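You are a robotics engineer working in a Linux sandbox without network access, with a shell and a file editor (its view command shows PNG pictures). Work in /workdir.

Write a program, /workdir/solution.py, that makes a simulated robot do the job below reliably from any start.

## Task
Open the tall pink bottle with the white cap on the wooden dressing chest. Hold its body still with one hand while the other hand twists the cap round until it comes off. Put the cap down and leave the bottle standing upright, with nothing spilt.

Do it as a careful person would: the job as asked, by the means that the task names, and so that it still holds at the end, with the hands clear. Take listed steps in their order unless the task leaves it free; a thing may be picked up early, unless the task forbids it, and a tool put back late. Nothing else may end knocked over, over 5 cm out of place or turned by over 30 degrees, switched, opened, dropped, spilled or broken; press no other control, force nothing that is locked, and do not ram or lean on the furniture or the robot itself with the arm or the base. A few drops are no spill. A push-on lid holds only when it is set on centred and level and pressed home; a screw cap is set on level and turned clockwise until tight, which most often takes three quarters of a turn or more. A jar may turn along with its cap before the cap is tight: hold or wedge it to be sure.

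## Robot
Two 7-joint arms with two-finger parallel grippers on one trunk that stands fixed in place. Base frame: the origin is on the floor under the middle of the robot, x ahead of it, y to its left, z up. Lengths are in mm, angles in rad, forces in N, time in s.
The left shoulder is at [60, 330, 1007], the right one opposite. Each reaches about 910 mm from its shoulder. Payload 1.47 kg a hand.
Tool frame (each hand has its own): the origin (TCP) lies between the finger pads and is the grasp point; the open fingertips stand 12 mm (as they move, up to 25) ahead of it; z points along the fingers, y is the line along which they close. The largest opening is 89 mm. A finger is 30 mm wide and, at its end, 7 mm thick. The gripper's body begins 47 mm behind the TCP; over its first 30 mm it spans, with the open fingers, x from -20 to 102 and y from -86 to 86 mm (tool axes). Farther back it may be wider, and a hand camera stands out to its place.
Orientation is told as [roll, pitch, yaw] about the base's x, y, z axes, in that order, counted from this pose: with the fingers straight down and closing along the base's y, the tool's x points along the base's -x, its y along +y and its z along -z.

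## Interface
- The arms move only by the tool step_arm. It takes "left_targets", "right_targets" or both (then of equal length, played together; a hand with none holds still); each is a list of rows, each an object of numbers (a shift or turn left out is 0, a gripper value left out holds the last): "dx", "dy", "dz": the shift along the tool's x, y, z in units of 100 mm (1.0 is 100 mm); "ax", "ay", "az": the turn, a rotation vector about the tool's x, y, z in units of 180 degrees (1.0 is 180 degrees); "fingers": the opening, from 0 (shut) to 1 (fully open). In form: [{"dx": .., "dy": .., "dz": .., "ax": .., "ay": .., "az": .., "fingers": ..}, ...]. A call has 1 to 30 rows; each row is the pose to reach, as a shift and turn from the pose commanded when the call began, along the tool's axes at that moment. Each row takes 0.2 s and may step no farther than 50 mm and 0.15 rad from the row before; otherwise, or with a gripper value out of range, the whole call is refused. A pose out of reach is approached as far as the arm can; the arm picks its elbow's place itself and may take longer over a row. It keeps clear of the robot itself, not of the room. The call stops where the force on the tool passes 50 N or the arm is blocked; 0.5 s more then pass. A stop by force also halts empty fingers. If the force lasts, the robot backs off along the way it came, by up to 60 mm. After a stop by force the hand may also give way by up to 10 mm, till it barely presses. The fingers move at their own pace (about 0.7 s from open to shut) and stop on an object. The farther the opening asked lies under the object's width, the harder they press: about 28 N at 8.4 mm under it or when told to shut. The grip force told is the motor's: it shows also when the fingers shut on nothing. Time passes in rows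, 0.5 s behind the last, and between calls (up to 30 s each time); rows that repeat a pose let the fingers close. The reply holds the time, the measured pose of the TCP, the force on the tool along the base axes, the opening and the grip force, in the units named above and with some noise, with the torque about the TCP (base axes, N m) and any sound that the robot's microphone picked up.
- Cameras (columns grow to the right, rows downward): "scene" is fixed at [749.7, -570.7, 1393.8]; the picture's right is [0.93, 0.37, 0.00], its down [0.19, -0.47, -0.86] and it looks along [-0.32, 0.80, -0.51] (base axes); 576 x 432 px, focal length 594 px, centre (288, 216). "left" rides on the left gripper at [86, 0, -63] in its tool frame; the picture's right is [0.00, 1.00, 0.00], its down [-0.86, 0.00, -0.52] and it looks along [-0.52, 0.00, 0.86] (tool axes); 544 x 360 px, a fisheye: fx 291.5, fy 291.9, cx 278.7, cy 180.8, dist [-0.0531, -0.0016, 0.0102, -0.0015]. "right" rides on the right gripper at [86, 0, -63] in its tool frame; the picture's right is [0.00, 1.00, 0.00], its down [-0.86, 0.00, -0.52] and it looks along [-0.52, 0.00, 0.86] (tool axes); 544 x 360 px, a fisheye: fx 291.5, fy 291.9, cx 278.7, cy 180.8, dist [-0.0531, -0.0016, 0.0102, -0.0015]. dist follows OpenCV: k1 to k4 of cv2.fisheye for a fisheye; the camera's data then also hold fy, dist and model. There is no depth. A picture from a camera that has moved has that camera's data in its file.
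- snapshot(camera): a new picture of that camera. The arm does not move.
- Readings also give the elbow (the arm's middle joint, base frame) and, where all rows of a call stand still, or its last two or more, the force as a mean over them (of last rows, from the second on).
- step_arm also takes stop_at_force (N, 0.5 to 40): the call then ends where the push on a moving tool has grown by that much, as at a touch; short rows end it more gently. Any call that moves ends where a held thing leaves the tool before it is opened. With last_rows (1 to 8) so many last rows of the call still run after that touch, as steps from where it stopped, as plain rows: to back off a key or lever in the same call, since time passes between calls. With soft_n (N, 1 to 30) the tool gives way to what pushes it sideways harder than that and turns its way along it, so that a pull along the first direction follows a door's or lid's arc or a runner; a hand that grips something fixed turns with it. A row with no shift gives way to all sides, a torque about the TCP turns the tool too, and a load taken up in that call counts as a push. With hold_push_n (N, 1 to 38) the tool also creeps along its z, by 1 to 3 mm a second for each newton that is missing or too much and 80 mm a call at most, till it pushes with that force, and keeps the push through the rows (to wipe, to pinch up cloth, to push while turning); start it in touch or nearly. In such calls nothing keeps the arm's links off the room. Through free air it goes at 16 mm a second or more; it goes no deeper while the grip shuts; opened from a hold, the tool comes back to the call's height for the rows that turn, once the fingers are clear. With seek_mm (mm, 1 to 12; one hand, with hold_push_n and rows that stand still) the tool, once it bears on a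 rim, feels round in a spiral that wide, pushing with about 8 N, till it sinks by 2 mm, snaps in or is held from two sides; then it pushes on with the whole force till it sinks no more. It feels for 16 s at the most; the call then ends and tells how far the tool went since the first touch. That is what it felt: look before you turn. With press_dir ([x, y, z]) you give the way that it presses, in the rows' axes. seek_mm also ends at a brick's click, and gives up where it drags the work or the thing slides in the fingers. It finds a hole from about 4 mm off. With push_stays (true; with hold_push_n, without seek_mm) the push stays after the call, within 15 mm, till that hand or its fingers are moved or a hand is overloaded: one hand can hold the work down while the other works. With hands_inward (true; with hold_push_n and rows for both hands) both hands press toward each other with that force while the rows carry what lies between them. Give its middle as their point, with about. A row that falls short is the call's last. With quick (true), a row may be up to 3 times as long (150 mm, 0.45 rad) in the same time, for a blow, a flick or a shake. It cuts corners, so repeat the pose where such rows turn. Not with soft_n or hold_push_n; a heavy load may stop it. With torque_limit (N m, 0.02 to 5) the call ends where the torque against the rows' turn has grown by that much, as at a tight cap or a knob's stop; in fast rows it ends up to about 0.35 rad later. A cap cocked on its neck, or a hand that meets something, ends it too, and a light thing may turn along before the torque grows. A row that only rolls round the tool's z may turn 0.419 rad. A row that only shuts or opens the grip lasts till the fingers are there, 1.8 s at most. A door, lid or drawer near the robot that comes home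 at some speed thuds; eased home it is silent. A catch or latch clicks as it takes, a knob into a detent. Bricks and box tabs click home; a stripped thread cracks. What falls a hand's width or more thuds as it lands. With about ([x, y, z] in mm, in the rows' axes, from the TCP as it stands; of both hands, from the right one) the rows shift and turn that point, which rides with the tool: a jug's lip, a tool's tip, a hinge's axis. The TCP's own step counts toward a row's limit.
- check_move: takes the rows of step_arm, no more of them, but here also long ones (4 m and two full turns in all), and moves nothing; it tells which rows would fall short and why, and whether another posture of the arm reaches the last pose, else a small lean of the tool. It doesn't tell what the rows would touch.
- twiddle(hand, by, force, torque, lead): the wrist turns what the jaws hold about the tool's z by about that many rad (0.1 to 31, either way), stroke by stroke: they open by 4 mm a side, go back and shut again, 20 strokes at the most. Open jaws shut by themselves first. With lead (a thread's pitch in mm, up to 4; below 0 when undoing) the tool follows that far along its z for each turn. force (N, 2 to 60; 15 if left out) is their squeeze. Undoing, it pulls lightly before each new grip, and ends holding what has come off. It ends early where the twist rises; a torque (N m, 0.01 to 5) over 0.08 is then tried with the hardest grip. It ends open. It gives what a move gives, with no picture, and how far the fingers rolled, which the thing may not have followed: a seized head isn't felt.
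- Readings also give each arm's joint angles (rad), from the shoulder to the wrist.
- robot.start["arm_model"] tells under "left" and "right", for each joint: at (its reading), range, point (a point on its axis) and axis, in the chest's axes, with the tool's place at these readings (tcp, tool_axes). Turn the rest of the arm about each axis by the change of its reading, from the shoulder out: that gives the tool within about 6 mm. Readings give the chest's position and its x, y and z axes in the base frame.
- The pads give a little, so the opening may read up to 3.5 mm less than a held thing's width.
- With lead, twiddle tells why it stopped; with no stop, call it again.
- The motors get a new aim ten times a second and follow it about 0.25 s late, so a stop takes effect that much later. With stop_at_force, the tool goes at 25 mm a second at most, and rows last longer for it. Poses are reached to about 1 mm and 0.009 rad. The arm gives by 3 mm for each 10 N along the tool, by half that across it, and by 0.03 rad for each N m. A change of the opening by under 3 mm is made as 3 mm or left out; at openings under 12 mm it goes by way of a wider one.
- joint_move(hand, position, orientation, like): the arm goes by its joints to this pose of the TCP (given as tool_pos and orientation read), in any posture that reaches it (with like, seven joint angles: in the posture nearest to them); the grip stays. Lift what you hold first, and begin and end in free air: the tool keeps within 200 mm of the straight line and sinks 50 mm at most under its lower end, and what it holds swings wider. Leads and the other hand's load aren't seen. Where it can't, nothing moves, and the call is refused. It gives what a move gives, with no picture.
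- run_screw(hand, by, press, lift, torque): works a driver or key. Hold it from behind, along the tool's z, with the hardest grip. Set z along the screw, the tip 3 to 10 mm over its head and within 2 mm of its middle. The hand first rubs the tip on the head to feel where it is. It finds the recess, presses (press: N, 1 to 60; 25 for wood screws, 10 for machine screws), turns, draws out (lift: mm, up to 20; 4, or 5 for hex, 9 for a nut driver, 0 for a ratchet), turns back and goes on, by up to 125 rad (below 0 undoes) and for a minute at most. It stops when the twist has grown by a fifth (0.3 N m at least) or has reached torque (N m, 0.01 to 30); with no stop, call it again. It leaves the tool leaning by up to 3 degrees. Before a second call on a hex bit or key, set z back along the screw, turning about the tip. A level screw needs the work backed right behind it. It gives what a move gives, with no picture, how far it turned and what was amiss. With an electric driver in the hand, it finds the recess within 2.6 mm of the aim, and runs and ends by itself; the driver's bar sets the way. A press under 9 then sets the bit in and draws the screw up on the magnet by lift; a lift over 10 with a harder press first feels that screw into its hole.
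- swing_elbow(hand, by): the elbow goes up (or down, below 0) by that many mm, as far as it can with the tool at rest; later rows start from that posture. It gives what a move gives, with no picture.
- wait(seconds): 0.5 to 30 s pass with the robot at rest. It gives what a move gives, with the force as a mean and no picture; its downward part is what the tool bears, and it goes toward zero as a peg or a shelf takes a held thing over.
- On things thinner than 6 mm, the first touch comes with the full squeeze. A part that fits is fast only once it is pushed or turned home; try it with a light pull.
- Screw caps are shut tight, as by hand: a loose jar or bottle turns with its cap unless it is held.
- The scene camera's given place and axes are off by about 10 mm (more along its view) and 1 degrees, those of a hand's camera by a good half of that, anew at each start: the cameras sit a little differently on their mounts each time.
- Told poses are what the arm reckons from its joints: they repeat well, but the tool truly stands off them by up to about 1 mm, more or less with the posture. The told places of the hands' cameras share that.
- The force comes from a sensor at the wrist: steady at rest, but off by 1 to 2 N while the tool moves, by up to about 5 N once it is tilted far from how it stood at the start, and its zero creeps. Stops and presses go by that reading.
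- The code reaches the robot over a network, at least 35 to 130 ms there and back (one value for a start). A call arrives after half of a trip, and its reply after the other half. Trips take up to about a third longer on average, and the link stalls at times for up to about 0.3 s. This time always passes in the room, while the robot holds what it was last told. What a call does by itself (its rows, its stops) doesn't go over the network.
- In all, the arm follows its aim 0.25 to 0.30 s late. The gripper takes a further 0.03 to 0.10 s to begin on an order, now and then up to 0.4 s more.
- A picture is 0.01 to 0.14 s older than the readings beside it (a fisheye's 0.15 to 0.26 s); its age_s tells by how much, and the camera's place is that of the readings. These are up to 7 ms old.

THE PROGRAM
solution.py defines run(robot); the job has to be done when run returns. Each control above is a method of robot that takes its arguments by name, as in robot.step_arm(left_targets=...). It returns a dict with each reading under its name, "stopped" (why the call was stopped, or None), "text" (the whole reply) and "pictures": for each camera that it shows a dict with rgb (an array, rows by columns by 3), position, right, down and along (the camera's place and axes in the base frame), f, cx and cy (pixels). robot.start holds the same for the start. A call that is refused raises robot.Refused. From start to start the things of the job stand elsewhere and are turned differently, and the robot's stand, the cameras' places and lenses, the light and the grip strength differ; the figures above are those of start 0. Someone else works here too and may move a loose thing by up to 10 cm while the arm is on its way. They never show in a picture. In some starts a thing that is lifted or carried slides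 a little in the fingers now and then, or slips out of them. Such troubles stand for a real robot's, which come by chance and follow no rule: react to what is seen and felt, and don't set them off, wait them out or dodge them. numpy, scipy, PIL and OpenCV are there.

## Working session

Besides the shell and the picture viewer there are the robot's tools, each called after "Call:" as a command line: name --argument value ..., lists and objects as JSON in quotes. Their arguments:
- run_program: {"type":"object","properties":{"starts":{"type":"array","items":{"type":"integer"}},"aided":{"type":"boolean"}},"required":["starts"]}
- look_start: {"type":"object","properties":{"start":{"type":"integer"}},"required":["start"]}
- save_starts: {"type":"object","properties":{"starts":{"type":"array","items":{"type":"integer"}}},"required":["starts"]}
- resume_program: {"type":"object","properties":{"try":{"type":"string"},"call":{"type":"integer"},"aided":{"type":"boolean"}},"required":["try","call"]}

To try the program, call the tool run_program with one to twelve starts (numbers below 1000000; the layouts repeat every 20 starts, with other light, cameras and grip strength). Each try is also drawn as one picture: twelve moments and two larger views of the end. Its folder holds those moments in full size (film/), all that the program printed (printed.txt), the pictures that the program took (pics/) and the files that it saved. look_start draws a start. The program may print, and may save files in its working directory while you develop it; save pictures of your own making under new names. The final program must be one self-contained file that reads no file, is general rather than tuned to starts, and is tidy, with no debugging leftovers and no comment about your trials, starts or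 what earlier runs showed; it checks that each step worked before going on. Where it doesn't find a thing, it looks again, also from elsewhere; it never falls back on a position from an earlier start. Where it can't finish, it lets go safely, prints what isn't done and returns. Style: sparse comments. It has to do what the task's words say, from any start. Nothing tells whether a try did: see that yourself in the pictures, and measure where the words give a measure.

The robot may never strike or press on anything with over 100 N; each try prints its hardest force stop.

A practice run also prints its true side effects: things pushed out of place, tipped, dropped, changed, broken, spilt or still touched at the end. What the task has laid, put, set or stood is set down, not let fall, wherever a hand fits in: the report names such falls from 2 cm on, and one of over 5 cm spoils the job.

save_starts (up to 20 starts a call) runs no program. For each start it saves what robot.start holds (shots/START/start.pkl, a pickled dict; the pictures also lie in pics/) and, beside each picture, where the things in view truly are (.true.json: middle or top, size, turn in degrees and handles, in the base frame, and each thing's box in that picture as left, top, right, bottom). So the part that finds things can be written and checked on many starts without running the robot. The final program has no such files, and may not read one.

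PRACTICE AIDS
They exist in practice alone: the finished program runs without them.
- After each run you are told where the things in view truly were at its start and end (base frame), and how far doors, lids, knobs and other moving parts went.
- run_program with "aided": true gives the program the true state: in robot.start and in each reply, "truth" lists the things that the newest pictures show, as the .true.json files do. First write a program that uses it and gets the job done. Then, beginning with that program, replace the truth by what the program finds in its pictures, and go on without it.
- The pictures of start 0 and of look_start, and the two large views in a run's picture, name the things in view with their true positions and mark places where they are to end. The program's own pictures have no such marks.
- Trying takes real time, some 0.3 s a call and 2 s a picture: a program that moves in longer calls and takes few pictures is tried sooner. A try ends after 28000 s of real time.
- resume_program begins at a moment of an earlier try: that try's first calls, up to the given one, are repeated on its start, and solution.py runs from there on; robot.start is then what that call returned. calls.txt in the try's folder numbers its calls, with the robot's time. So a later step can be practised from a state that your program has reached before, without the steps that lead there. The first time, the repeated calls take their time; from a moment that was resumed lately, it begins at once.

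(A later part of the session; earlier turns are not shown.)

```bash
cd /workdir/dev; python3 show.py 006_start60 53 95 | cut -c1-190; echo; python3 show.py 006_start48 50 64| cut -c1-190; echo;  python3 show.py 006_start55 55| cut -c1-190
```

```text
53 step_ r 4 t105 [ 658.5  -52.1 1042.5] w 88.8 g0 F [-0.4  0.3 -0.1] q [ 0.3  1.   0.5  0.4 -0.5  1.8 -2.9]    
54 step_ l 2 t106 [456.3  51.5 863.1] w 88.8 g0 F [ 0.6  0.5 -2.6] q [-1.2 -1.4  2.3  2.6  0.9 -1.1  0.9]    
55 step_ l 8 t108 [359.   77.3 863.7] w 88.8 g0 F [ 0.6  1.  -2.6] q [-1.2 -1.1  2.6  2.8  1.2 -1.3  0.8]    
56 joint r 0 t113 [ 559.8 -190.2 1210. ] w 88.8 g0 F [-0.2 -0.3 -0.5] q [ 0.3 -0.2  0.1  1.8 -0.2  1.1  0.4]    
57 step_ l 7 t115 [ 359.9   77.1 1050.1] w 88.8 g0 F [ 1.1  0.6 -2.7] q [-1.  -0.1  2.3  2.9  1.  -1.4 -0.1]    
58 joint l 0 t119 [ 560.3  150.2 1210.2] w 88.8 g0 F [ 0.4  0.2 -0.8] q [ 0.3 -0.2  0.1  1.7 -0.2  1.1  0.5]    
60 snapshot right [570.0, 20.0, 864.0] 0 [661.0, -51.0, 808.0] [] 
62 snapshot left [570.0, 20.0, 864.0] 0 [661.0, -51.0, 808.0] [array([572.4,  19.5, 796.7])] 
63 step_ r 8 t124 [ 503.9  -17.3 1012. ] w 88.8 g0 F [-0.2 -0.9 -1. ] q [ 0.3 -0.2  0.3  2.4 -0.4  0.1  0.5]    
65 snapshot right [570.0, 20.0, 864.0] 0 [661.0, -51.0, 808.0] [array([571.2,  20.6, 793.1])] 
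66 step_ r 6 t127 [540.7   4.1 962.1] w 88.8 g0 F [-0.9 -1.2 -1.4] q [ 0.2  0.1  0.3  2.2 -1.1  0.   1.1]    
68 snapshot right [570.0, 20.0, 864.0] 0 [661.0, -51.0, 808.0] [array([571. ,  21. , 788.6])] 
69 step_ r 7 t131 [568.6  19.1 926.5] w 88.8 g0 F [-0.6 -0.7 -0.9] q [ 0.3  0.3  0.2  2.1 -1.4  0.   1.4]    
70 step_ r 2 t132 [568.5  19.2 926.4] w 33.5 g28 F [-0.5 -0.6 -0.8] q [ 0.3  0.3  0.2  2.1 -1.4  0.   1.4]    
71 step_ r 2 t133 [568.5  19.1 926.3] w 48.8 g0 F [-0.7 -0.6 -0.9] q [ 0.3  0.3  0.2  2.1 -1.4  0.   1.4]    
72 step_ r 7 t135 [506.2 -14.1 997.3] w 48.8 g0 F [-0.4 -0.5 -1.1] q [ 0.2 -0.1  0.3  2.4 -0.5  0.   0.6]    
73 step_ r 2 t137 [506.  -13.8 997.2] w 88.8 g0 F [-0.4 -0.6 -0.7] q [ 0.2 -0.1  0.3  2.4 -0.5  0.   0.6]    
74 step_ r 4 t138 [ 505.6  -13.5 1049.9] w 88.8 g0 F [-0.2 -0.3 -1. ] q [ 0.4 -0.2  0.2  2.4 -0.3  0.2  0.4]    
75 joint r 0 t141 [ 560.  -189.3 1209.5] w 88.8 g0 F [-0.1 -0.4 -0.2] q [ 0.2 -0.2  0.1  1.8 -0.2  1.1  0.4]    
76 joint l 0 t142 [ 559.7  149.9 1210.6] w 88.8 g0 F [ 0.7  0.8 -1.2] q [ 0.3 -0.2  0.1  1.7 -0.2  1.1  0.5]    
78 snapshot right [570.0, 20.0, 864.0] 0 [661.0, -51.0, 808.0] [] 
80 snapshot left [570.0, 20.0, 864.0] 0 [661.0, -51.0, 808.0] [array([573.2,  19.4, 797.2])] 
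81 step_ r 8 t147 [ 503.9  -18.7 1012.5] w 88.8 g0 F [-0.3 -0.7 -0.7] q [ 0.3 -0.2  0.3  2.4 -0.3  0.1  0.4]    
83 snapshot right [570.0, 20.0, 864.0] 0 [661.0, -51.0, 808.0] [array([571.1,  20.8, 793.6])] 
84 step_ r 6 t151 [541.    4.2 963. ] w 88.8 g0 F [-0.6 -0.9 -0.8] q [ 0.2  0.1  0.3  2.2 -1.   0.   1. ]    
86 snapshot right [570.0, 20.0, 864.0] 0 [661.0, -51.0, 808.0] [array([570.7,  21.1, 789. ])] 
87 step_ r 7 t155 [568.1  19.3 926.5] w 88.8 g0 F [-0.5 -0.9 -1. ] q [ 0.3  0.3  0.2  2.1 -1.4  0.   1.3]    
88 step_ r 2 t156 [567.9  19.3 926.5] w 33.5 g27 F [-0.5 -0.8 -0.8] q [ 0.3  0.3  0.2  2.1 -1.4  0.   1.3]    
89 step_ r 2 t157 [568.   19.3 926.5] w 50.0 g0 F [-0.4 -0.8 -0.9] q [ 0.3  0.3  0.2  2.1 -1.4  0.   1.3]    
90 step_ r 7 t159 [505.8 -13.9 997.2] w 50.0 g0 F [-0.2 -0.8 -0.8] q [ 0.2 -0.1  0.3  2.4 -0.5  0.   0.6]    
91 step_ r 2 t161 [505.6 -13.7 997.4] w 88.8 g0 F [-0.5 -0.8 -0.8] q [ 0.2 -0.1  0.3  2.4 -0.5  0.   0.6]    
92 step_ r 4 t163 [ 505.7  -13.5 1049.2] w 88.8 g0 F [-0.3 -1.  -1.2] q [ 0.4 -0.2  0.2  2.4 -0.2  0.2  0.3]    
93 joint r 0 t165 [ 559.6 -190.8 1209.8] w 88.8 g0 F [-0.1 -0.3 -0.5] q [ 0.2 -0.2  0.1  1.8 -0.2  1.1  0.4]    
94 joint l 0 t166 [ 559.8  149.8 1210.6] w 88.8 g0 F [ 0.8  1.1 -0.9] q [ 0.3 -0.2  0.1  1.7 -0.2  1.1  0.5]    

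50 step_ r 2 t105 [615.6  48.1 975.2] w 88.4 g0 F [ 0.   0.1 -0.5] q [ 0.4  0.9  0.5  0.8 -0.4  1.5 -1. ]    
51 step_ l 2 t107 [535.2 -85.3 863.4] w 88.4 g0 F [-0.3 -0.4 -0.1] q [-1.4 -1.5  2.1  2.1  0.7 -0.9  0.9]    
52 step_ l 8 t109 [435.  -38.9 863.4] w 88.4 g0 F [-0.3 -0.2  0. ] q [-1.2 -1.3  2.3  2.5  0.8 -1.1  0.8]    
53 step_ r 4 t110 [ 614.7   47.7 1020.4] w 88.4 g0 F [-0.5  0.1 -0.4] q [ 0.5  1.   0.5  0.4 -0.4  1.8 -1. ]    
54 step_ l 2 t112 [435.4 -38.9 863.6] w 88.4 g0 F [-0.4 -0.2 -0.3] q [-1.2 -1.3  2.3  2.5  0.8 -1.1  0.8]    
55 step_ l 7 t114 [344.6   3.8 863.6] w 88.4 g0 F [-0.3 -0.5 -0.1] q [-1.1 -1.2  2.5  2.7  1.1 -1.3  0.7]    
56 step_ r 3 t114 [ 613.4   47.  1022.6] w 88.4 g0 F [ 0.1  0.1 -0.3] q [ 0.5  1.   0.5  0.3 -0.4  1.8 -1. ]    
57 step_ l 2 t115 [344.8   3.6 863.5] w 88.4 g0 F [-0.4 -0.5 -0.2] q [-1.1 -1.2  2.5  2.7  1.1 -1.3  0.7]    
58 step_ l 8 t118 [253.6  46.  864.2] w 88.4 g0 F [-0.3 -0.4  0. ] q [-1.1 -1.   3.   2.8  1.4 -1.5  0.6]    
59 step_ r 3 t118 [ 611.3   46.  1029. ] w 88.4 g0 F [-0.3  0.  -0.6] q [ 0.5  1.   0.5  0.3 -0.4  1.8 -1. ]    
60 step_ l 2 t120 [254.   45.9 864.1] w 88.4 g0 F [-0.4 -0.4  0. ] q [-1.1 -1.   2.9  2.8  1.4 -1.5  0.6]    
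61 step_ l 7 t120 [252.6  46.7 864.1] w 88.4 g0 F [-0.3 -0.3 -0.1] q [-1.1 -1.   3.   2.8  1.4 -1.5  0.6]    
62 step_ r 3 t121 [ 609.9   45.6 1033.4] w 88.4 g0 F [-0.1  0.4 -0.3] q [ 0.5  1.   0.5  0.4 -0.4  1.8 -1. ]    
63 step_ l 2 t122 [252.8  46.8 864. ] w 88.4 g0 F [-0.2 -0.3  0.1] q [-1.1 -1.   3.   2.8  1.4 -1.5  0.6]    
64 step_ l 8 t123 [252.8  46.8 864. ] w 88.4 g0 F [-0.4 -0.3 -0.2] q [-1.1 -1.   3.   2.8  1.4 -1.5  0.6]    

55 step_ l 7 t114 [ 536.7  -30.8 1051.1] w 88.8 g0 F [0.2 0.  0.3] q [-0.  -0.   0.8  2.3 -2.7  0.8  2.8]    
56 joint l 0 t118 [ 560.2  149.6 1210.3] w 88.8 g0 F [ 0.3 -0.3 -0.1] q [ 0.2 -0.2  0.2  1.7 -0.2  1.1  0.5]    
58 snapshot right [644.0, -80.0, 864.0] 0 [634.0, -248.0, 808.0] [] 
60 snapshot left [644.0, -80.0, 864.0] 0 [634.0, -248.0, 808.0] [array([644.2, -79.7, 796. ])] 
61 step_ r 8 t123 [ 582.3 -125.4 1011. ] w 88.8 g0 F [-0.1  1.   0.6] q [ 0.7 -0.1 -0.3  2.3  0.8  0.2 -1. ]    
63 snapshot right [644.0, -80.0, 864.0] 0 [634.0, -248.0, 808.0] [array([643.4, -79.5, 793.4])] 
64 step_ r 6 t126 [ 615.9 -100.7  962.5] w 88.8 g0 F [-0.2  0.4  0.8] q [ 0.7  0.1 -0.3  2.2  1.2  0.2 -1.3]    
66 snapshot right [644.0, -80.0, 864.0] 0 [634.0, -248.0, 808.0] [array([644.1, -79.4, 789.8])] 
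67 step_ r 7 t130 [641.9 -81.7 927.4] w 88.8 g0 F [-0.1  0.9  1.1] q [ 0.7  0.3 -0.3  2.   1.4  0.2 -1.4]    
68 step_ r 2 t132 [642.6 -80.5 931.3] w 27.6 g27 F [0.7 1.7 5.3] q [ 0.7  0.3 -0.3  2.   1.4  0.2 -1.5]    
69 step_ r 3 t133 [641.9 -81.4 940.9] w 25.5 g28 F [-0.4  0.9 -0.5] q [ 0.7  0.3 -0.3  2.   1.3  0.2 -1.4]    
70 step_ r 21 t138 [698.6 145.7 941.4] w 25.5 g28 F [-0.3  0.7 -0.4] q [ 1.   0.8 -0.5  1.3  0.8  0.3 -0.5]    
71 step_ r 11 t140 [699.  145.9 941.1] w 25.5 g28 F [-0.3  0.8  1.2] q [ 1.   0.8 -0.5  1.3  0.8  0.3 -0.5] stopped in row 4 (right hand): the force on the tool changed by as much as was ask
72 step_ r 2 t141 [698.9 145.9 940.9] w 88.5 g0 F [-0.3  0.9  0.9] q [ 1.   0.8 -0.5  1.3  0.8  0.3 -0.5]    
73 step_ r 7 t143 [ 635.8   99.1 1018.6] w 88.5 g0 F [-0.6  1.   0.7] q [ 1.2  0.5 -0.6  1.7  0.7  0.3 -0.5]    
75 snapshot right [681.0, 119.0, 864.0] 0 [634.0, -248.0, 808.0] [] 
76 step_ r 3 t145 [ 635.6   99.2 1050.2] w 88.5 g0 F [0.  0.9 1. ] q [ 1.2  0.5 -0.7  1.7  0.6  0.4 -0.4]    
77 joint r 0 t147 [ 559.9 -190.8 1209.8] w 88.5 g0 F [-0.4  0.8  0.4] q [ 0.3 -0.2  0.   1.8 -0.2  1.1  0.4]    
78 joint l 0 t148 [ 560.2  150.  1210. ] w 88.8 g0 F [ 0.5  0.1 -0.1] q [ 0.2 -0.2  0.2  1.7 -0.2  1.1  0.5]    
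80 snapshot right [681.0, 119.0, 864.0] 0 [634.0, -248.0, 808.0] [] 
82 snapshot left [681.0, 119.0, 864.0] 0 [634.0, -248.0, 808.0] [array([680.9, 119.2, 797.3])] 
83 step_ r 10 t153 [ 618.3   72.3 1011.8] w 88.5 g0 F [-0.1  0.5  0.7] q [ 0.4  0.3  0.2  1.9 -0.2  0.2  0.1]    
85 snapshot right [681.0, 119.0, 864.0] 0 [634.0, -248.0, 808.0] [array([680.3, 119.3, 795.3])] 
86 step_ r 6 t157 [652.8  98.1 965. ] w 88.5 g0 F [0.1 1.  0.9] q [ 0.5  0.5  0.1  1.7 -0.2  0.1  0.2]    
88 snapshot right [681.0, 119.0, 864.0] 0 [634.0, -248.0, 808.0] [array([681.4, 120.3, 796.3])] 
89 step_ r 7 t160 [678.9 119.1 933.8] w 88.5 g0 F [-0.2  0.8  0.6] q [ 0.5  0.7  0.1  1.6 -0.2  0.1  0.2]    
90 step_ r 2 t162 [679.3 119.  935. ] w 25.5 g28 F [0.3 0.9 3.1] q [ 0.5  0.7  0.1  1.6 -0.2  0.1  0.2]    
91 step_ r 3 t164 [678.6 118.9 948.8] w 25.5 g28 F [-0.3  1.8  3.2] q [ 0.5  0.6  0.1  1.6 -0.2  0.2  0.2]    
92 step_ r 6 t166 [700.  143.3 949.4] w 25.5 g28 F [-0.1 -0.6  4.7] q [ 0.5  0.7  0.1  1.4 -0.2  0.2  0.2]    
93 step_ r 11 t167 [700.1 143.8 949.4] w 25.5 g28 F [-0.4  0.   2.1] q [ 0.6  0.7  0.1  1.4 -0.2  0.2  0.2] stopped in row 4 (right hand): the force on the tool changed by as much as was ask
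94 step_ r 2 t169 [698.6 146.1 950.9] w 88.8 g0 F [-0.3  0.9  0.9] q [ 0.5  0.7  0.1  1.4 -0.2  0.2  0.1]    
95 step_ r 7 t171 [ 635.6   98.7 1027.9] w 88.8 g0 F [0.  0.4 0.9] q [ 0.5  0.4  0.2  1.7 -0.2  0.3  0.1]    
97 snapshot right [693.0, 135.0, 864.0] 0 [634.0, -248.0, 808.0] [array([692. , 135.8, 800.6])] 
```

```bash
cd /workdir/dev && cat main.py
```

```text
"""Opens the pink bottle: the left hand holds its body, the right hand twists the cap off.

The twisting hand has to stand upright over the cap and the holding hand has to lie level, which
both can only near the front edge. A bottle that stands elsewhere is carried there and back.
Lengths are in mm, angles in rad, places in the base frame.
"""

from collections import namedtuple

import cv2
import numpy as np
from scipy import ndimage, sparse
from scipy.optimize import least_squares
from scipy.sparse.csgraph import dijkstra
from scipy.spatial.transform import Rotation

TOP_Z = 800.0
BODY_R, CAP_HEIGHT = 23.0, 17.0

# The bottle's upper end, with heights over its foot, and where a leaning hand takes it.
Head = namedtuple("Head", "radius low top grip_height grip_back")
CAP = Head(15.8, 114.0, 130.5, 128.0, 0.0)
NECK = Head(12.8, 111.0, 128.0, 137.5, 3.0)

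OPEN = 89.0
SHOULDERS = {"left": np.array([60.0, 330.0]), "right": np.array([60.0, -330.0])}
UPRIGHT_REACH = 670.0
HOLD_HEIGHT, HOLD_BACK = 62.0, 8.0
TWIST_HEIGHT = 138.0
DOWN = np.diag([-1.0, 1.0, -1.0])
UP = np.array([0.0, 0.0, 1.0])
CELL = 4.0

# (x, y of the right hand, y of the left hand, lean)
LOOKOUTS = [(560, -190, 150, 0.545), (640, -260, 200, 0.85), (500, -330, 60, 0.6)]
LOOKOUT_Z, CLEAR_Z = 1210.0, 1050.0
LOOKOUT_POSTURE = [0.3, -0.2, 0.05, 1.77, -0.2, 1.07, 0.4]


class Trouble(Exception):
    """The job cannot go on."""


class Lost(Exception):
    """The bottle is not where it was expected and has to be looked for again."""


def unit(v):
    return v / (np.linalg.norm(v, axis=-1, keepdims=True) + 1e-9)


def turn(rotvec):
    return Rotation.from_rotvec(rotvec).as_matrix()


def ramp(v, low, high):
    return np.clip((v - low) / (high - low), 0, 1)


def lattice(*axes):
    return np.stack(np.meshgrid(*axes, indexing="ij"), -1)


def ring(radius, z, angles):
    return np.stack(np.broadcast_arrays(radius * np.cos(angles), radius * np.sin(angles), z), -1)


def bearing(v):
    return np.arctan2(v[..., 1], v[..., 0])


def apart(a, b):
    return np.linalg.norm(a[..., :2] - b[..., :2], axis=-1)


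def reach(hand, pos):
    return apart(pos, SHOULDERS[hand])


def aim(heading, lean):
    """Tool axes with the fingers leaning from straight down toward heading, camera on that side."""
    return turn(heading * UP) @ turn([0, np.pi - lean, 0]) @ turn(np.pi * UP)


FLOOR_PLAN = lattice(np.arange(400, 1100, CELL), np.arange(-560, 560, CELL))


def at_height(z):
    return np.dstack([FLOOR_PLAN, np.full(FLOOR_PLAN.shape[:2], z)])


# ---------------------------------------------------------------- cameras


def sample(image, px, outside=np.nan):
    if image.ndim == 3:
        return np.stack([sample(image[..., c], px, outside) for c in range(image.shape[2])], -1)
    return ndimage.map_coordinates(image, [px[..., 1], px[..., 0]], order=1, cval=outside)


def fisheye(lens, pts):
    r = np.hypot(pts[..., 0], pts[..., 1]) + 1e-9
    t = np.minimum(np.arctan2(r, pts[..., 2]), 1.5)
    bent = t * np.polyval(np.r_[lens["dist"][::-1], 1.0], t * t) / r
    return pts[..., :2] * bent[..., None] * [lens["f"], lens["fy"]] + [lens["cx"], lens["cy"]]


def outline(project, pts, tangents):
    px = project(pts)
    t = unit(project(pts + 0.1 * tangents) - px)
    return px, np.c_[t[:, 1], -t[:, 0]]


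def find_edges(image, px, normal, span, strength):
    """The strongest edge along each normal, with a weight."""
    steps = np.arange(-span - 1, span + 1.01, 0.5)
    line = sample(image, px[:, None] + steps[:, None] * normal[:, None])
    rise = np.nan_to_num(strength(line[:, 4:] - line[:, :-4]))
    k = np.clip(rise.argmax(1), 1, rise.shape[1] - 2)
    a, b, c = (rise[np.arange(len(k)), k + d] for d in (-1, 0, 1))
    shift = steps[k + 2] + 0.5 * np.clip((c - a) / (2 * (2 * b - a - c) + 1e-9), -1, 1)
    return px + shift[:, None] * normal, normal, np.clip(b, 0, 1)


def edge_errors(px, found, normal, weight):
    e = 2 * ((px - found) * normal).sum(1)
    return weight * e / (1 + e * e / 4) ** 0.25


class Mount:
    """The camera's true seat on the hand, found from the outline of the open fingers."""

    FINGER_EDGES = [
        ((-15, 0, -21), (-15, 0, 8.5), 10),
        ((-12, 0, 11.5), (12, 0, 11.5), 10),
        ((15, 1.5, 10.7), (15, 5.5, 10.7), 4),
        ((15, 7, 8.5), (15, 7, -2), 6),
        ((7.6, 13.5, -9), (7.6, 13.5, -23), 6),
    ]
    SPREAD = np.array([4.5] * 3 + [0.006] * 3)

    def __init__(self, pic, pos, rot, width):
        self.lens = pic
        self.told_pos = rot.T @ (pic["position"] - pos)
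        self.told_axes = rot.T @ np.c_[pic["right"], pic["down"], pic["along"]]
        pts = np.vstack([np.linspace(a, b, n) for a, b, n in self.FINGER_EDGES]) + [0, width / 2, 0]
        tangents = np.vstack([[unit(np.subtract(b, a))] * n for a, b, n in self.FINGER_EDGES])
        self.points = np.vstack([pts, pts * [1, -1, 1]])
        self.tangents = np.vstack([tangents, tangents * [-1, 1, -1]])
        self.images = []
        self.refine(pic)

    def seat(self, error):
        return self.told_pos + error[:3], self.told_axes @ turn(error[3:])

    def fingers(self, error):
        pos, axes = self.seat(error)
        return outline(lambda p: fisheye(self.lens, (p - pos) @ axes), self.points, self.tangents)

    def refine(self, pic):
        self.images.append(ndimage.gaussian_filter(pic["rgb"].max(2).astype(float), 0.7))
        shifts = lattice(*[np.arange(-18, 18.1, 2)] * 3).reshape(-1, 1, 3)
        px = fisheye(self.lens, (self.points - self.told_pos - shifts) @ self.told_axes)
        step = 3 * self.fingers(np.zeros(6))[1]
        score = 0
        for image in self.images:
            contrast = np.log((sample(image, px + step, 0) + 10) / (sample(image, px - step, 0) + 10))
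            score += np.clip(contrast, -0.7, 0.7).mean(1)
        error = np.r_[shifts[score.argmax(), 0], 0, 0, 0]
        for span in (6, 4, 3, 2, 2):
            seen = [find_edges(image, *self.fingers(error), span, lambda d: d / 25) for image in self.images]

            def misfit(e):
                px = self.fingers(e)[0]
                return np.concatenate([edge_errors(px, *s) / len(seen) ** 0.5 for s in seen] + [e / self.SPREAD])

            error = least_squares(misfit, error, x_scale=self.SPREAD, max_nfev=8).x
        self.pos, self.axes = self.seat(error)


class View:
    """A hand camera's picture, with its colours judged against the wood of the top."""

    def __init__(self, pic, pos, axes, wood_tone=None):
        self.lens, self.pos, self.axes = pic, pos, axes
        self.rgb = cv2.GaussianBlur(pic["rgb"].astype(np.float32), (0, 0), 0.8) + 4
        r, g, b = np.moveaxis(np.log(self.rgb), 2, 0)
        tone = np.dstack([r - g, g - b, (r + g) / 2])
        if wood_tone is None:
            middle = lattice(np.arange(600, 900, 6.0), np.arange(-300, 300, 6.0), [TOP_Z]).reshape(-1, 3)
            wood_tone = np.nanmedian(sample(tone, self.project(middle)), 0)
        self.wood_tone = wood_tone
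        red, yellow, light = np.moveaxis(tone - wood_tone, 2, 0).astype(np.float32)
        around = cv2.morphologyEx(light, cv2.MORPH_CLOSE, np.ones((35, 35), np.uint8))
        self.pink = ramp(red - yellow, 0.18, 0.32) * ramp(red, 0, 0.07) * ramp(light, -1.2, -0.8)
        self.white = ramp(-red, 0.02, 0.08) * ramp(red, -0.5, -0.35) * ramp(-yellow, 0.06, 0.14) * ramp(light, -0.5, 0)
        self.wood = 1.0 * ((yellow > -0.16) & (red - yellow < 0.17) & (red > -0.09) & (light > np.maximum(around - 1, -1.6)))
        self.lit_wood = self.wood * (light > -0.5) * (yellow > -0.1)

    def project(self, pts):
        return fisheye(self.lens, (pts - self.pos) @ self.axes)

    def sight(self, pts, z):
        """Where the sight lines through the points reach the height z."""
        return self.pos + (pts - self.pos) * (z - self.pos[2]) / (pts[..., 2:] - self.pos[2])

    def share(self, mask, pts):
        """The mean of a mask over those points (last axis but one) that are in the picture."""
        values = sample(mask, self.project(pts))
        return np.nansum(values, -1) / np.maximum(np.isfinite(values).sum(-1), values.shape[-1] / 2)


# ---------------------------------------------------------------- the bottle


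def bottle_score(view, feet, head):
    """How well the upright bottle with this head fits the picture, for each place of its foot."""
    facing = bearing(view.pos - feet)[:, None]
    feet = feet[:, None]
    body = np.hstack([ring(BODY_R - 2, z, facing + [-1.0, 0, 1.0]) for z in (88, 76, 8)])
    if head is CAP:
        core = view.share(view.white, feet + ring(10, CAP.top - 4, np.arange(6) * np.pi / 3))
        halo = view.share(view.white, feet + ring(27, CAP.top, facing + [-2.4, -1.6, 1.6, 2.4, np.pi])) / 2
    else:
        core = view.share(view.pink, feet + ring(11, NECK.top - 3, facing + np.linspace(-1.4, 1.4, 5)))
        beside = np.hstack([ring(r, z, facing + [-1.6, 1.6]) for r, z in ((33, 20), (33, 70), (30, NECK.top))])
        halo = view.share(view.pink, feet + beside)
    return core * (1 - halo) * view.share(view.pink, feet + body)


def bottle_contour(view, foot, head):
    dist, facing = np.hypot(*(view.pos - foot)[:2]), bearing(view.pos - foot)
    upper, lower = np.arccos(np.minimum([head.radius / dist, BODY_R / dist], 1))
    far = facing + np.linspace(upper, 2 * np.pi - upper, 20)
    pts, tangents = [ring(head.radius, head.top, far)], [ring(1, 0, far + np.pi / 2)]
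    if dist > 2 * BODY_R:
        near = facing + 0.8 * np.linspace(-lower, lower, 8)
        pts.append(ring(BODY_R, 5, near))
        tangents.append(ring(1, 0, near + np.pi / 2))
        for side in (-1, 1):
            pts.append(ring(head.radius, np.linspace(116, head.top - 2, 4), facing + side * upper))
            pts.append(ring(BODY_R, np.linspace(10, 80, 10), facing + side * lower))
            tangents.append(np.tile(UP, (14, 1)))
    return np.vstack(pts), np.vstack(tangents)


def fit_bottle(views, guess, head, spread, only_head=False):
    """The place of the foot at which the bottle's contour lies on the pictures' edges."""
    foot = guess
    for span in (7, 5, 3, 2, 2):
        seen = []
        for view in views:
            pts, tangents = bottle_contour(view, foot, head)
            use = pts[:, 2] > (head.low if only_head else 0)
            px, normal = outline(view.project, foot + pts[use], tangents[use])
            edges = find_edges(view.rgb, px, normal, span, lambda d: np.linalg.norm(d, axis=-1) / 30)
            seen.append((view, pts[use], edges))

        def misfit(f):
            return np.concatenate([edge_errors(v.project(f + pts), *e) for v, pts, e in seen] + [(f - guess) / spread])

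        foot = least_squares(misfit, foot, max_nfev=10).x
    return foot


def search_bottle(views, head, near=None):
    feet = at_height(TOP_Z).reshape(-1, 3)
    if near is not None:
        feet = feet[apart(feet, near) < 150]
    score = sum(bottle_score(view, feet, head) for view in views)
    if score.max() < 0.55:
        return None
    foot = feet[score.argmax()]
    return fit_bottle([v for v in views if bottle_score(v, foot[None], head)[0] > 0.1], foot, head, np.array([10, 10, 1.0]))


def confirm_bottle(view, guess, head, within, only_head=False):
    """The foot's exact place from a close view; raises Lost if it is not near the guess."""
    steps = np.arange(-within, within + 0.1, 1.0)
    shifts = lattice(steps, steps, [0.0]).reshape(-1, 3)
    score = bottle_score(view, guess + shifts, head)
    if score.max() < 0.3:
        raise Lost("the bottle is not where it was")
    good = shifts[score > 0.85 * score.max()]
    return fit_bottle([view], guess + good[np.linalg.norm(good, axis=1).argmin()], head, np.array([3, 3, 1.0]), only_head)


# ---------------------------------------------------------------- the chest's top


def cell_of(pos):
    index = np.round((pos[..., :2] - FLOOR_PLAN[0, 0]) / CELL).astype(int)
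    return tuple(np.moveaxis(np.clip(index, 0, np.array(FLOOR_PLAN.shape[:2]) - 1), -1, 0))


def clearance(taken):
    return ndimage.distance_transform_edt(~taken) * CELL - CELL / 2


class Top:
    """A floor plan of the chest's top: its front edge and what stands on it besides the bottle."""

    # Discs (along the fingers, across, radius) that cover the level hand and its way in.
    HOLDER = np.array([(0, side * 45, 18) for side in (-1, 1)]
                      + [(back, side, 30) for back in range(-45, -260, -25) for side in (-58, -20, 20, 58)], float)
    # Discs (toward the camera, across, radius) that cover the upright hand: low down, and up to the bottle's height.
    TWISTER_LOW = np.array([(0, side, 22) for side in (-52, -26, 0, 26, 52)] + [(40, 0, 22), (80, 0, 22)], float)
    TWISTER_HIGH = np.vstack([TWISTER_LOW, (0, 0, 55), (-40, 0, 25)])

    def __init__(self, views, foot):
        self.find_front(views[:2])
        masks = [self.without_bottle(view, foot) for view in views]
        self.taken = np.any([self.carve(views, masks, TOP_Z + h) for h in np.arange(2, 95, 8.0)], 0)
        self.free = clearance(self.taken)
        self.foot = foot
        self.effort, self.previous = self.explore()

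    def carve(self, views, masks, z):
        """The cells at height z through which no camera sees bare wood and two see something else."""
        pts = at_height(z)
        wood, other = 0, 0
        for view, mask in zip(views, masks):
            value = sample(mask, view.project(pts))
            wood += value > 0.5
            other += (value <= 0.5) & (self.inset(view.sight(pts, TOP_Z)) > 20)
        return ndimage.binary_opening((wood == 0) & (other >= 2), np.ones((2, 2)))

    def find_front(self, views):
        lit = np.all([sample(v.lit_wood, v.project(at_height(TOP_Z))) > 0.5 for v in views], 0)
        lit = ndimage.binary_opening(lit, iterations=2)
        columns = lit.sum(0) > 20
        if columns.sum() < 50:
            raise Lost("the chest's top is not in view")
        x, y = FLOOR_PLAN[lit.argmax(0), np.arange(lit.shape[1])][columns].T
        lines = lattice(np.arange(400, 700, 2.0), np.linspace(-0.15, 0.15, 31)).reshape(-1, 2)
        off = x - lines[:, :1] - lines[:, 1:] * y
        self.front = lines[np.exp(-(off / 4) ** 2).sum(1).argmax()] - [1.5 * CELL, 0]

    def inset(self, pos):
        return pos[..., 0] - self.front[0] - self.front[1] * pos[..., 1]

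    @staticmethod
    def without_bottle(view, foot):
        angles = np.arange(16) * np.pi / 8
        pts = np.vstack([ring(BODY_R + 3, 0, angles), ring(BODY_R + 3, 88, angles), ring(CAP.radius + 3, CAP.top + 2, angles)])
        hull = cv2.convexHull(view.project(foot + pts).round().astype(np.int32))
        return np.where(cv2.fillConvexPoly(np.zeros(view.wood.shape, np.uint8), hull, 1), np.nan, view.wood)

    @staticmethod
    def gap(free, places, heading, discs):
        offsets = discs[:, :2] @ turn(heading * UP)[:2, :2].T
        return (free[cell_of(places[..., None, :2] + offsets)] - discs[:, 2]).min(-1)
< truncated lines 354-373 >
..., (cost.size, cost.size))
        effort, previous = dijkstra(graph, False, nodes[cell_of(self.foot)], True)
        return effort.reshape(gap.shape), previous

    def way_to(self, goal):
        """A smooth way for the bottle, and whether it is free all along."""
        nodes = [np.ravel_multi_index(cell_of(goal), self.free.shape)]
        while self.previous[nodes[-1]] >= 0:
            nodes.append(self.previous[nodes[-1]])
        way = np.vstack([self.foot[:2], FLOOR_PLAN.reshape(-1, 2)[nodes[::-1]], goal[:2]])
        way = ndimage.gaussian_filter1d(np.pad(way, ((6, 6), (0, 0)), "edge"), 1.5, 0)
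        gaps = self.free[cell_of(way)] - BODY_R
        return way, gaps.min() > min(4, gaps[0] - 2, gaps[-1] - 2)

    def work_place(self):
        inset, gap = self.inset(FLOOR_PLAN), self.free - BODY_R
        allowed = (inset > 55) & (inset < 88) & (gap > 10) & (reach("right", FLOOR_PLAN) < UPRIGHT_REACH - 5)
        places = FLOOR_PLAN[allowed]
        room = self.holder_heading(places)[1]
        if not (room > 6).any():
            raise Lost("there is no free place to work at")
        merit = (np.minimum(gap[allowed], 60) + 4 * room - 1000 * (room <= 6) - 0.05 * self.effort[allowed]
                 - 0.4 * np.maximum(reach("right", places) - 620, 0) - 0.2 * np.maximum(-80 - places[:, 1], 0))
        return places[merit.argmax()]

    def cap_place(self, foot, holder_heading, headings, way_home):
        """A free place for the cap, and the index of the heading that gives the hand most room there."""
        offsets = (FLOOR_PLAN - foot[:2]) @ turn(holder_heading * UP)[:2, :2]
        along, across = offsets[..., 0], abs(offsets[..., 1])
        holder = (along < 25) & (across < 45) | (along < -20) & (across < 80)
        off_holder = clearance(holder)
        allowed = (self.inset(FLOOR_PLAN) > 42) & (reach("right", FLOOR_PLAN) < UPRIGHT_REACH + 5) & (self.free > 25)
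        places = FLOOR_PLAN[allowed]
        places = places[apart(places[:, None], way_home).min(1) > BODY_R + CAP.radius + 20]
        gaps = np.array([np.minimum(self.gap(self.free, places, h, self.TWISTER_LOW),
                                    self.gap(off_holder, places, h, self.TWISTER_HIGH)) for h in headings])
        if not (gaps > 0).any():
            raise Trouble("there is no free place for the cap")
        merit = 2 * np.minimum(gaps, 22) - 0.04 * apart(places, foot) + 0.1 * np.minimum(self.inset(places), 90)
        which, place = np.unravel_index((merit - 0.2 * np.arange(len(headings))[:, None]).argmax(), merit.shape)
        return np.r_[places[place], foot[2]], which


# ---------------------------------------------------------------- the hands


class Hand:
    def __init__(self, robot, name, readings):
        self.robot, self.name, self.readings = robot, name, readings
        self.mount = Mount(robot.start["pictures"][name], self.pos, self.rot, self.width)
        self.wood_tone = None
        self.carrying = False

    @property
    def pos(self):
        return np.array(self.readings[self.name + "_tool_pos"])

    @property
    def rot(self):
        return Rotation.from_euler("xyz", self.readings[self.name + "_orientation"]).as_matrix() @ DOWN

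    @property
    def width(self):
        return self.readings[self.name + "_width"]

    def call(self, control, **args):
        reply = getattr(self.robot, control)(**args)
        self.readings.update(reply)
        return reply["stopped"]

    def play(self, rows, **options):
        return self.call("step_arm", **{self.name + "_targets": rows}, **options)

    def follow(self, way, rot=None, pace=45.0, **options):
        """Moves the TCP smoothly along the points of way; returns why it was stopped, or None."""
        way = np.vstack([self.pos, way])
        first_rot = self.rot
        swing = Rotation.from_matrix(first_rot.T @ (first_rot if rot is None else rot)).as_rotvec()
        run = np.r_[0, np.cumsum(np.linalg.norm(np.diff(way, axis=0), axis=1))]
        n = int(max(run[-1] / pace, np.linalg.norm(swing) / 0.13)) + 3
        speed = np.minimum(np.minimum(np.arange(n), np.arange(n)[::-1]) + 1, 3)
        for part in np.array_split(np.cumsum(speed) / speed.sum(), (n + 29) // 30):
            pos, axes, rows = self.pos, self.rot, []
            for s in part:
                shift = axes.T @ ([np.interp(s * run[-1], run, way[:, k]) for k in range(3)] - pos)
                angle = Rotation.from_matrix(axes.T @ first_rot @ turn(s * swing)).as_rotvec()
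                rows.append(dict(zip(("dx", "dy", "dz", "ax", "ay", "az"), np.r_[shift / 100, angle / np.pi].tolist())))
            stopped = self.play(rows, **options)
            if stopped:
                return stopped
        return None if np.linalg.norm(self.pos - way[-1]) < 5 else "it fell short"

    def move(self, pos, rot=None, **options):
        stopped = self.follow(pos, rot, **options)
        if stopped:
            raise Lost(f"the {self.name} hand was stopped: {stopped}")

    def swing_to(self, pos, rot, posture):
        """Rises clear of the things, then goes to the pose in about the given posture."""
        if self.pos[2] < CLEAR_Z - 10:
            self.move(np.r_[self.pos[:2], CLEAR_Z])
        orientation = Rotation.from_matrix(rot @ DOWN).as_euler("xyz").tolist()
        try:
            self.call("joint_move", hand=self.name, position=np.array(pos, float).tolist(), orientation=orientation, like=posture)
        except self.robot.Refused as why:
            print(f"The {self.name} arm keeps its posture: {why}")
        if np.linalg.norm(self.pos - pos) > 10:
            self.move(pos, rot)

    def roll(self, angle):
        n = int(abs(angle) / 0.3) + 1
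        stopped = self.play([{"az": float(angle / np.pi * (k + 1) / n)} for k in range(n)])
        if stopped:
            raise Lost(f"the {self.name} hand was stopped: {stopped}")

    def back_off(self, distance, **options):
        self.move(self.pos - distance * self.rot[:, 2], **options)

    def set_fingers(self, width):
        self.play([{"fingers": min(width / OPEN, 1.0)}] * 2)

    def holds(self, radius):
        return -5 < self.width - 2 * radius < 2.5 and self.readings[self.name + "_grasp_force"] > 5

    def set_down(self, depth, opening):
        """Lowers what it carries until that bears on something, and lets go."""
        stopped = self.follow(self.pos - depth * UP, pace=3.0, stop_at_force=3.0)
        self.set_fingers(opening)
        self.carrying = False
        return stopped

    def look(self, calibrate=False):
        self.call("wait", seconds=0.5)
        pic = self.robot.snapshot(camera=self.name)["pictures"][self.name]
        if calibrate:
            self.mount.refine(pic)
        view = View(pic, self.pos + self.rot @ self.mount.pos, self.rot @ self.mount.axes, self.wood_tone)
        self.wood_tone = view.wood_tone
        return view


# ---------------------------------------------------------------- the job


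class Job:
    def __init__(self, robot):
        readings = dict(robot.start)
        self.left, self.right = Hand(robot, "left", readings), Hand(robot, "right", readings)
        self.head = CAP
        self.views = self.top = self.foot = self.home = self.way_home = self.heading = None
        self.to_do = ["hold the bottle", "twist the cap off", "put the cap down", "leave the bottle standing in its place"]

    def work(self):
        self.persist(self.secure_bottle)
        self.to_do.pop(0)
        self.twist_cap_off()
        self.to_do.pop(0)
        self.put_cap_down()
        self.to_do.pop(0)
        self.release_body()
        self.persist(self.return_bottle)

    def persist(self, step):
        for _ in range(7):
            try:
                return step()
            except Lost as why:
                print(f"Looking again: {why}.")
                self.let_go()
        raise Trouble("it failed too often")

    def secure_bottle(self):
        self.find_bottle()
        hand = self.face_bottle(self.foot)
        if not self.top.suits(self.foot):
            self.carry_bottle(hand, self.top.work_place())
            if not self.top.suits(self.foot):
                raise Lost("the bottle is not at the place to work at")
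        self.hold_body(hand)

    def return_bottle(self):
        self.find_bottle()
        if apart(self.foot, self.home) > 15:
            self.carry_bottle(self.face_bottle(self.home), self.home)
        if apart(self.foot, self.home) > 15:
            raise Lost("the bottle is not back in its place")

    def find_bottle(self):
        self.views = []
        for x, right_y, left_y, lean in LOOKOUTS:
            self.right.swing_to([x, right_y, LOOKOUT_Z], aim(0, lean), LOOKOUT_POSTURE)
            self.left.swing_to([x, left_y, LOOKOUT_Z], aim(0, lean), LOOKOUT_POSTURE)
            self.views += [self.right.look(calibrate=True), self.left.look(calibrate=True)]
            foot = search_bottle(self.views, self.head, None if self.head is CAP else self.foot)
            if foot is not None:
                self.foot = foot
                return
        raise Trouble("no upright pink bottle is in view")

    def face_bottle(self, far_place):
        """Brings a hand that also reaches far_place before the bottle's head, and maps the top."""
        hand = self.left if reach("right", far_place) > max(830, reach("left", far_place)) else self.right
        lean = np.radians(np.interp(reach(hand.name, far_place), [820, 900], [45, 62]))
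        rot = aim(bearing(far_place[:2] - SHOULDERS[hand.name]), lean)
        hand.move(self.foot + self.head.grip_height * UP - 110 * rot[:, 2], rot)
        self.views.append(hand.look())
        self.foot = confirm_bottle(self.views[-1], self.foot, self.head, 10)
        self.top = Top(self.views, self.foot)
        return hand

    def carry_bottle(self, hand, goal):
        way, free = self.top.way_to(goal)
        lift = 14 if free else 105
        grip = self.head.grip_height * UP - self.head.grip_back * ring(1, 0, bearing(hand.rot[:, 2]))
        hand.move(self.foot + grip - 45 * hand.rot[:, 2], pace=20)
        self.foot = confirm_bottle(hand.look(), self.foot, self.head, 6)
        hand.move(self.foot + grip, pace=10, stop_at_force=8)
        hand.set_fingers(0)
        if not hand.holds(self.head.radius):
            raise Lost("the fingers missed the bottle's head")
        if self.home is None:
            self.home = self.foot
        hand.carrying = True
        try:
            hand.move(hand.pos + lift * UP, pace=15)
            hand.move(np.c_[way + grip[:2], np.full(len(way), hand.pos[2])], pace=14)
            if not free:
                hand.move(hand.pos - (lift - 14) * UP, pace=15)
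            hand.set_down(25, OPEN)
        finally:
            self.foot = np.r_[(hand.pos - grip)[:2], self.foot[2]]
        hand.back_off(110, pace=25)
        self.foot = confirm_bottle(hand.look(), self.foot, self.head, 12)

    def hold_body(self, carrier):
        left, right = self.left, self.right
        aside = bearing(self.foot[:2] - SHOULDERS["right"]) - 0.4
        right.swing_to(np.r_[SHOULDERS["right"], 0] + ring(600, 1080, aside), aim(aside, 0), [aside, 0.6, 0, 1, 0, 1.5, 0])
        if carrier is left:
            left.swing_to([LOOKOUTS[0][0], LOOKOUTS[0][2], LOOKOUT_Z], aim(0, LOOKOUTS[0][3]), LOOKOUT_POSTURE)
        self.heading = self.top.holder_heading(self.foot)[0]
        rot = aim(self.heading, np.pi / 2)
        grip = HOLD_HEIGHT * UP - HOLD_BACK * rot[:, 2]
        ready = self.foot + grip - 90 * rot[:, 2]
        left.move(ready + 170 * UP, rot)
        left.move(ready, rot, pace=30)
        self.foot = confirm_bottle(left.look(), self.foot, CAP, 8)
        left.move(self.foot + grip, rot, pace=10, stop_at_force=8)
        self.foot = confirm_bottle(left.look(), self.foot, CAP, 6, only_head=True)
        if np.linalg.norm(self.foot + grip - left.pos) > 1.5:
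            left.move(self.foot + grip, rot)
        left.set_fingers(0)
        if not left.holds(BODY_R):
            raise Lost("the fingers missed the bottle's body")
        self.foot = confirm_bottle(left.look(), self.foot, CAP, 4, only_head=True)
        if self.home is None:
            self.home = self.foot

    def twist_cap_off(self):
        right = self.right
        rot = aim(bearing(self.foot[:2] - SHOULDERS["right"]), 0)
        right.move(self.foot + (TWIST_HEIGHT + 62) * UP, rot)
        seen = fit_bottle([right.look()], self.foot, CAP, np.array([3, 3, 0.1]), only_head=True)
        foot = (self.foot + seen) / 2 if apart(seen, self.foot) < 4 else self.foot
        right.set_fingers(2 * CAP.radius + 20)
        right.move(foot + TWIST_HEIGHT * UP, rot, pace=10, stop_at_force=8)
        right.set_fingers(0)
        if not right.holds(CAP.radius):
            raise Trouble("the fingers missed the cap")
        for _ in range(4):
            right.call("twiddle", hand="right", by=-9.0, force=30, torque=2.0, lead=-3.0)
            if not self.left.holds(BODY_R):
                raise Trouble("the bottle left the holding hand")
            if right.holds(CAP.radius):
                right.carrying = True
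                if not right.follow(right.pos + 26 * UP, pace=5, stop_at_force=6):
                    break
        else:
            raise Trouble("the cap did not come off")
        self.head = NECK

    def put_cap_down(self):
        right = self.right
        rolls = sorted(np.linspace(-2.6, 2.6, 21) - right.readings["right_joint angles"][6], key=abs)
        headings = bearing(right.rot[:, 0]) - np.array(rolls)
        way_home = np.vstack([self.top.way_to(self.foot)[0], self.top.way_to(self.home)[0]])
        place, which = self.top.cap_place(self.foot, self.heading, headings, way_home)
        rot = aim(headings[which], 0)
        right.roll(rolls[which])
        right.move(np.r_[place[:2], right.pos[2]], rot, pace=25)
        right.move(place + (TWIST_HEIGHT - CAP.low + 20) * UP, rot, pace=25)
        right.set_down(30, 2 * CAP.radius + 16)
        right.back_off(150, pace=30)
        right.look()
        right.set_fingers(OPEN)

    def release_body(self):
        self.left.set_fingers(OPEN)
        self.left.back_off(110, pace=20)

    def let_go(self):
        for hand in (self.right, self.left):
            if hand.carrying and hand.width > 15:
                hand.set_down(hand.pos[2] - TOP_Z, hand.width + 16)
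            hand.carrying = False
            if hand.pos[2] < TOP_Z + 190:
                hand.set_fingers(OPEN if hand is self.left else hand.width + 16)
                hand.follow(hand.pos - 100 * hand.rot[:, 2], pace=20)
            if hand.width < OPEN - 3:
                hand.set_fingers(OPEN)


def run(robot):
    job = Job(robot)
    try:
        job.work()
        print("Done: the cap is off and put down, and the bottle stands upright in its place.")
    except (Trouble, Lost, robot.Refused) as why:
        print(f"Gave up: {why}. Not done: {', '.join(job.to_do)}.")
        job.let_go()
```

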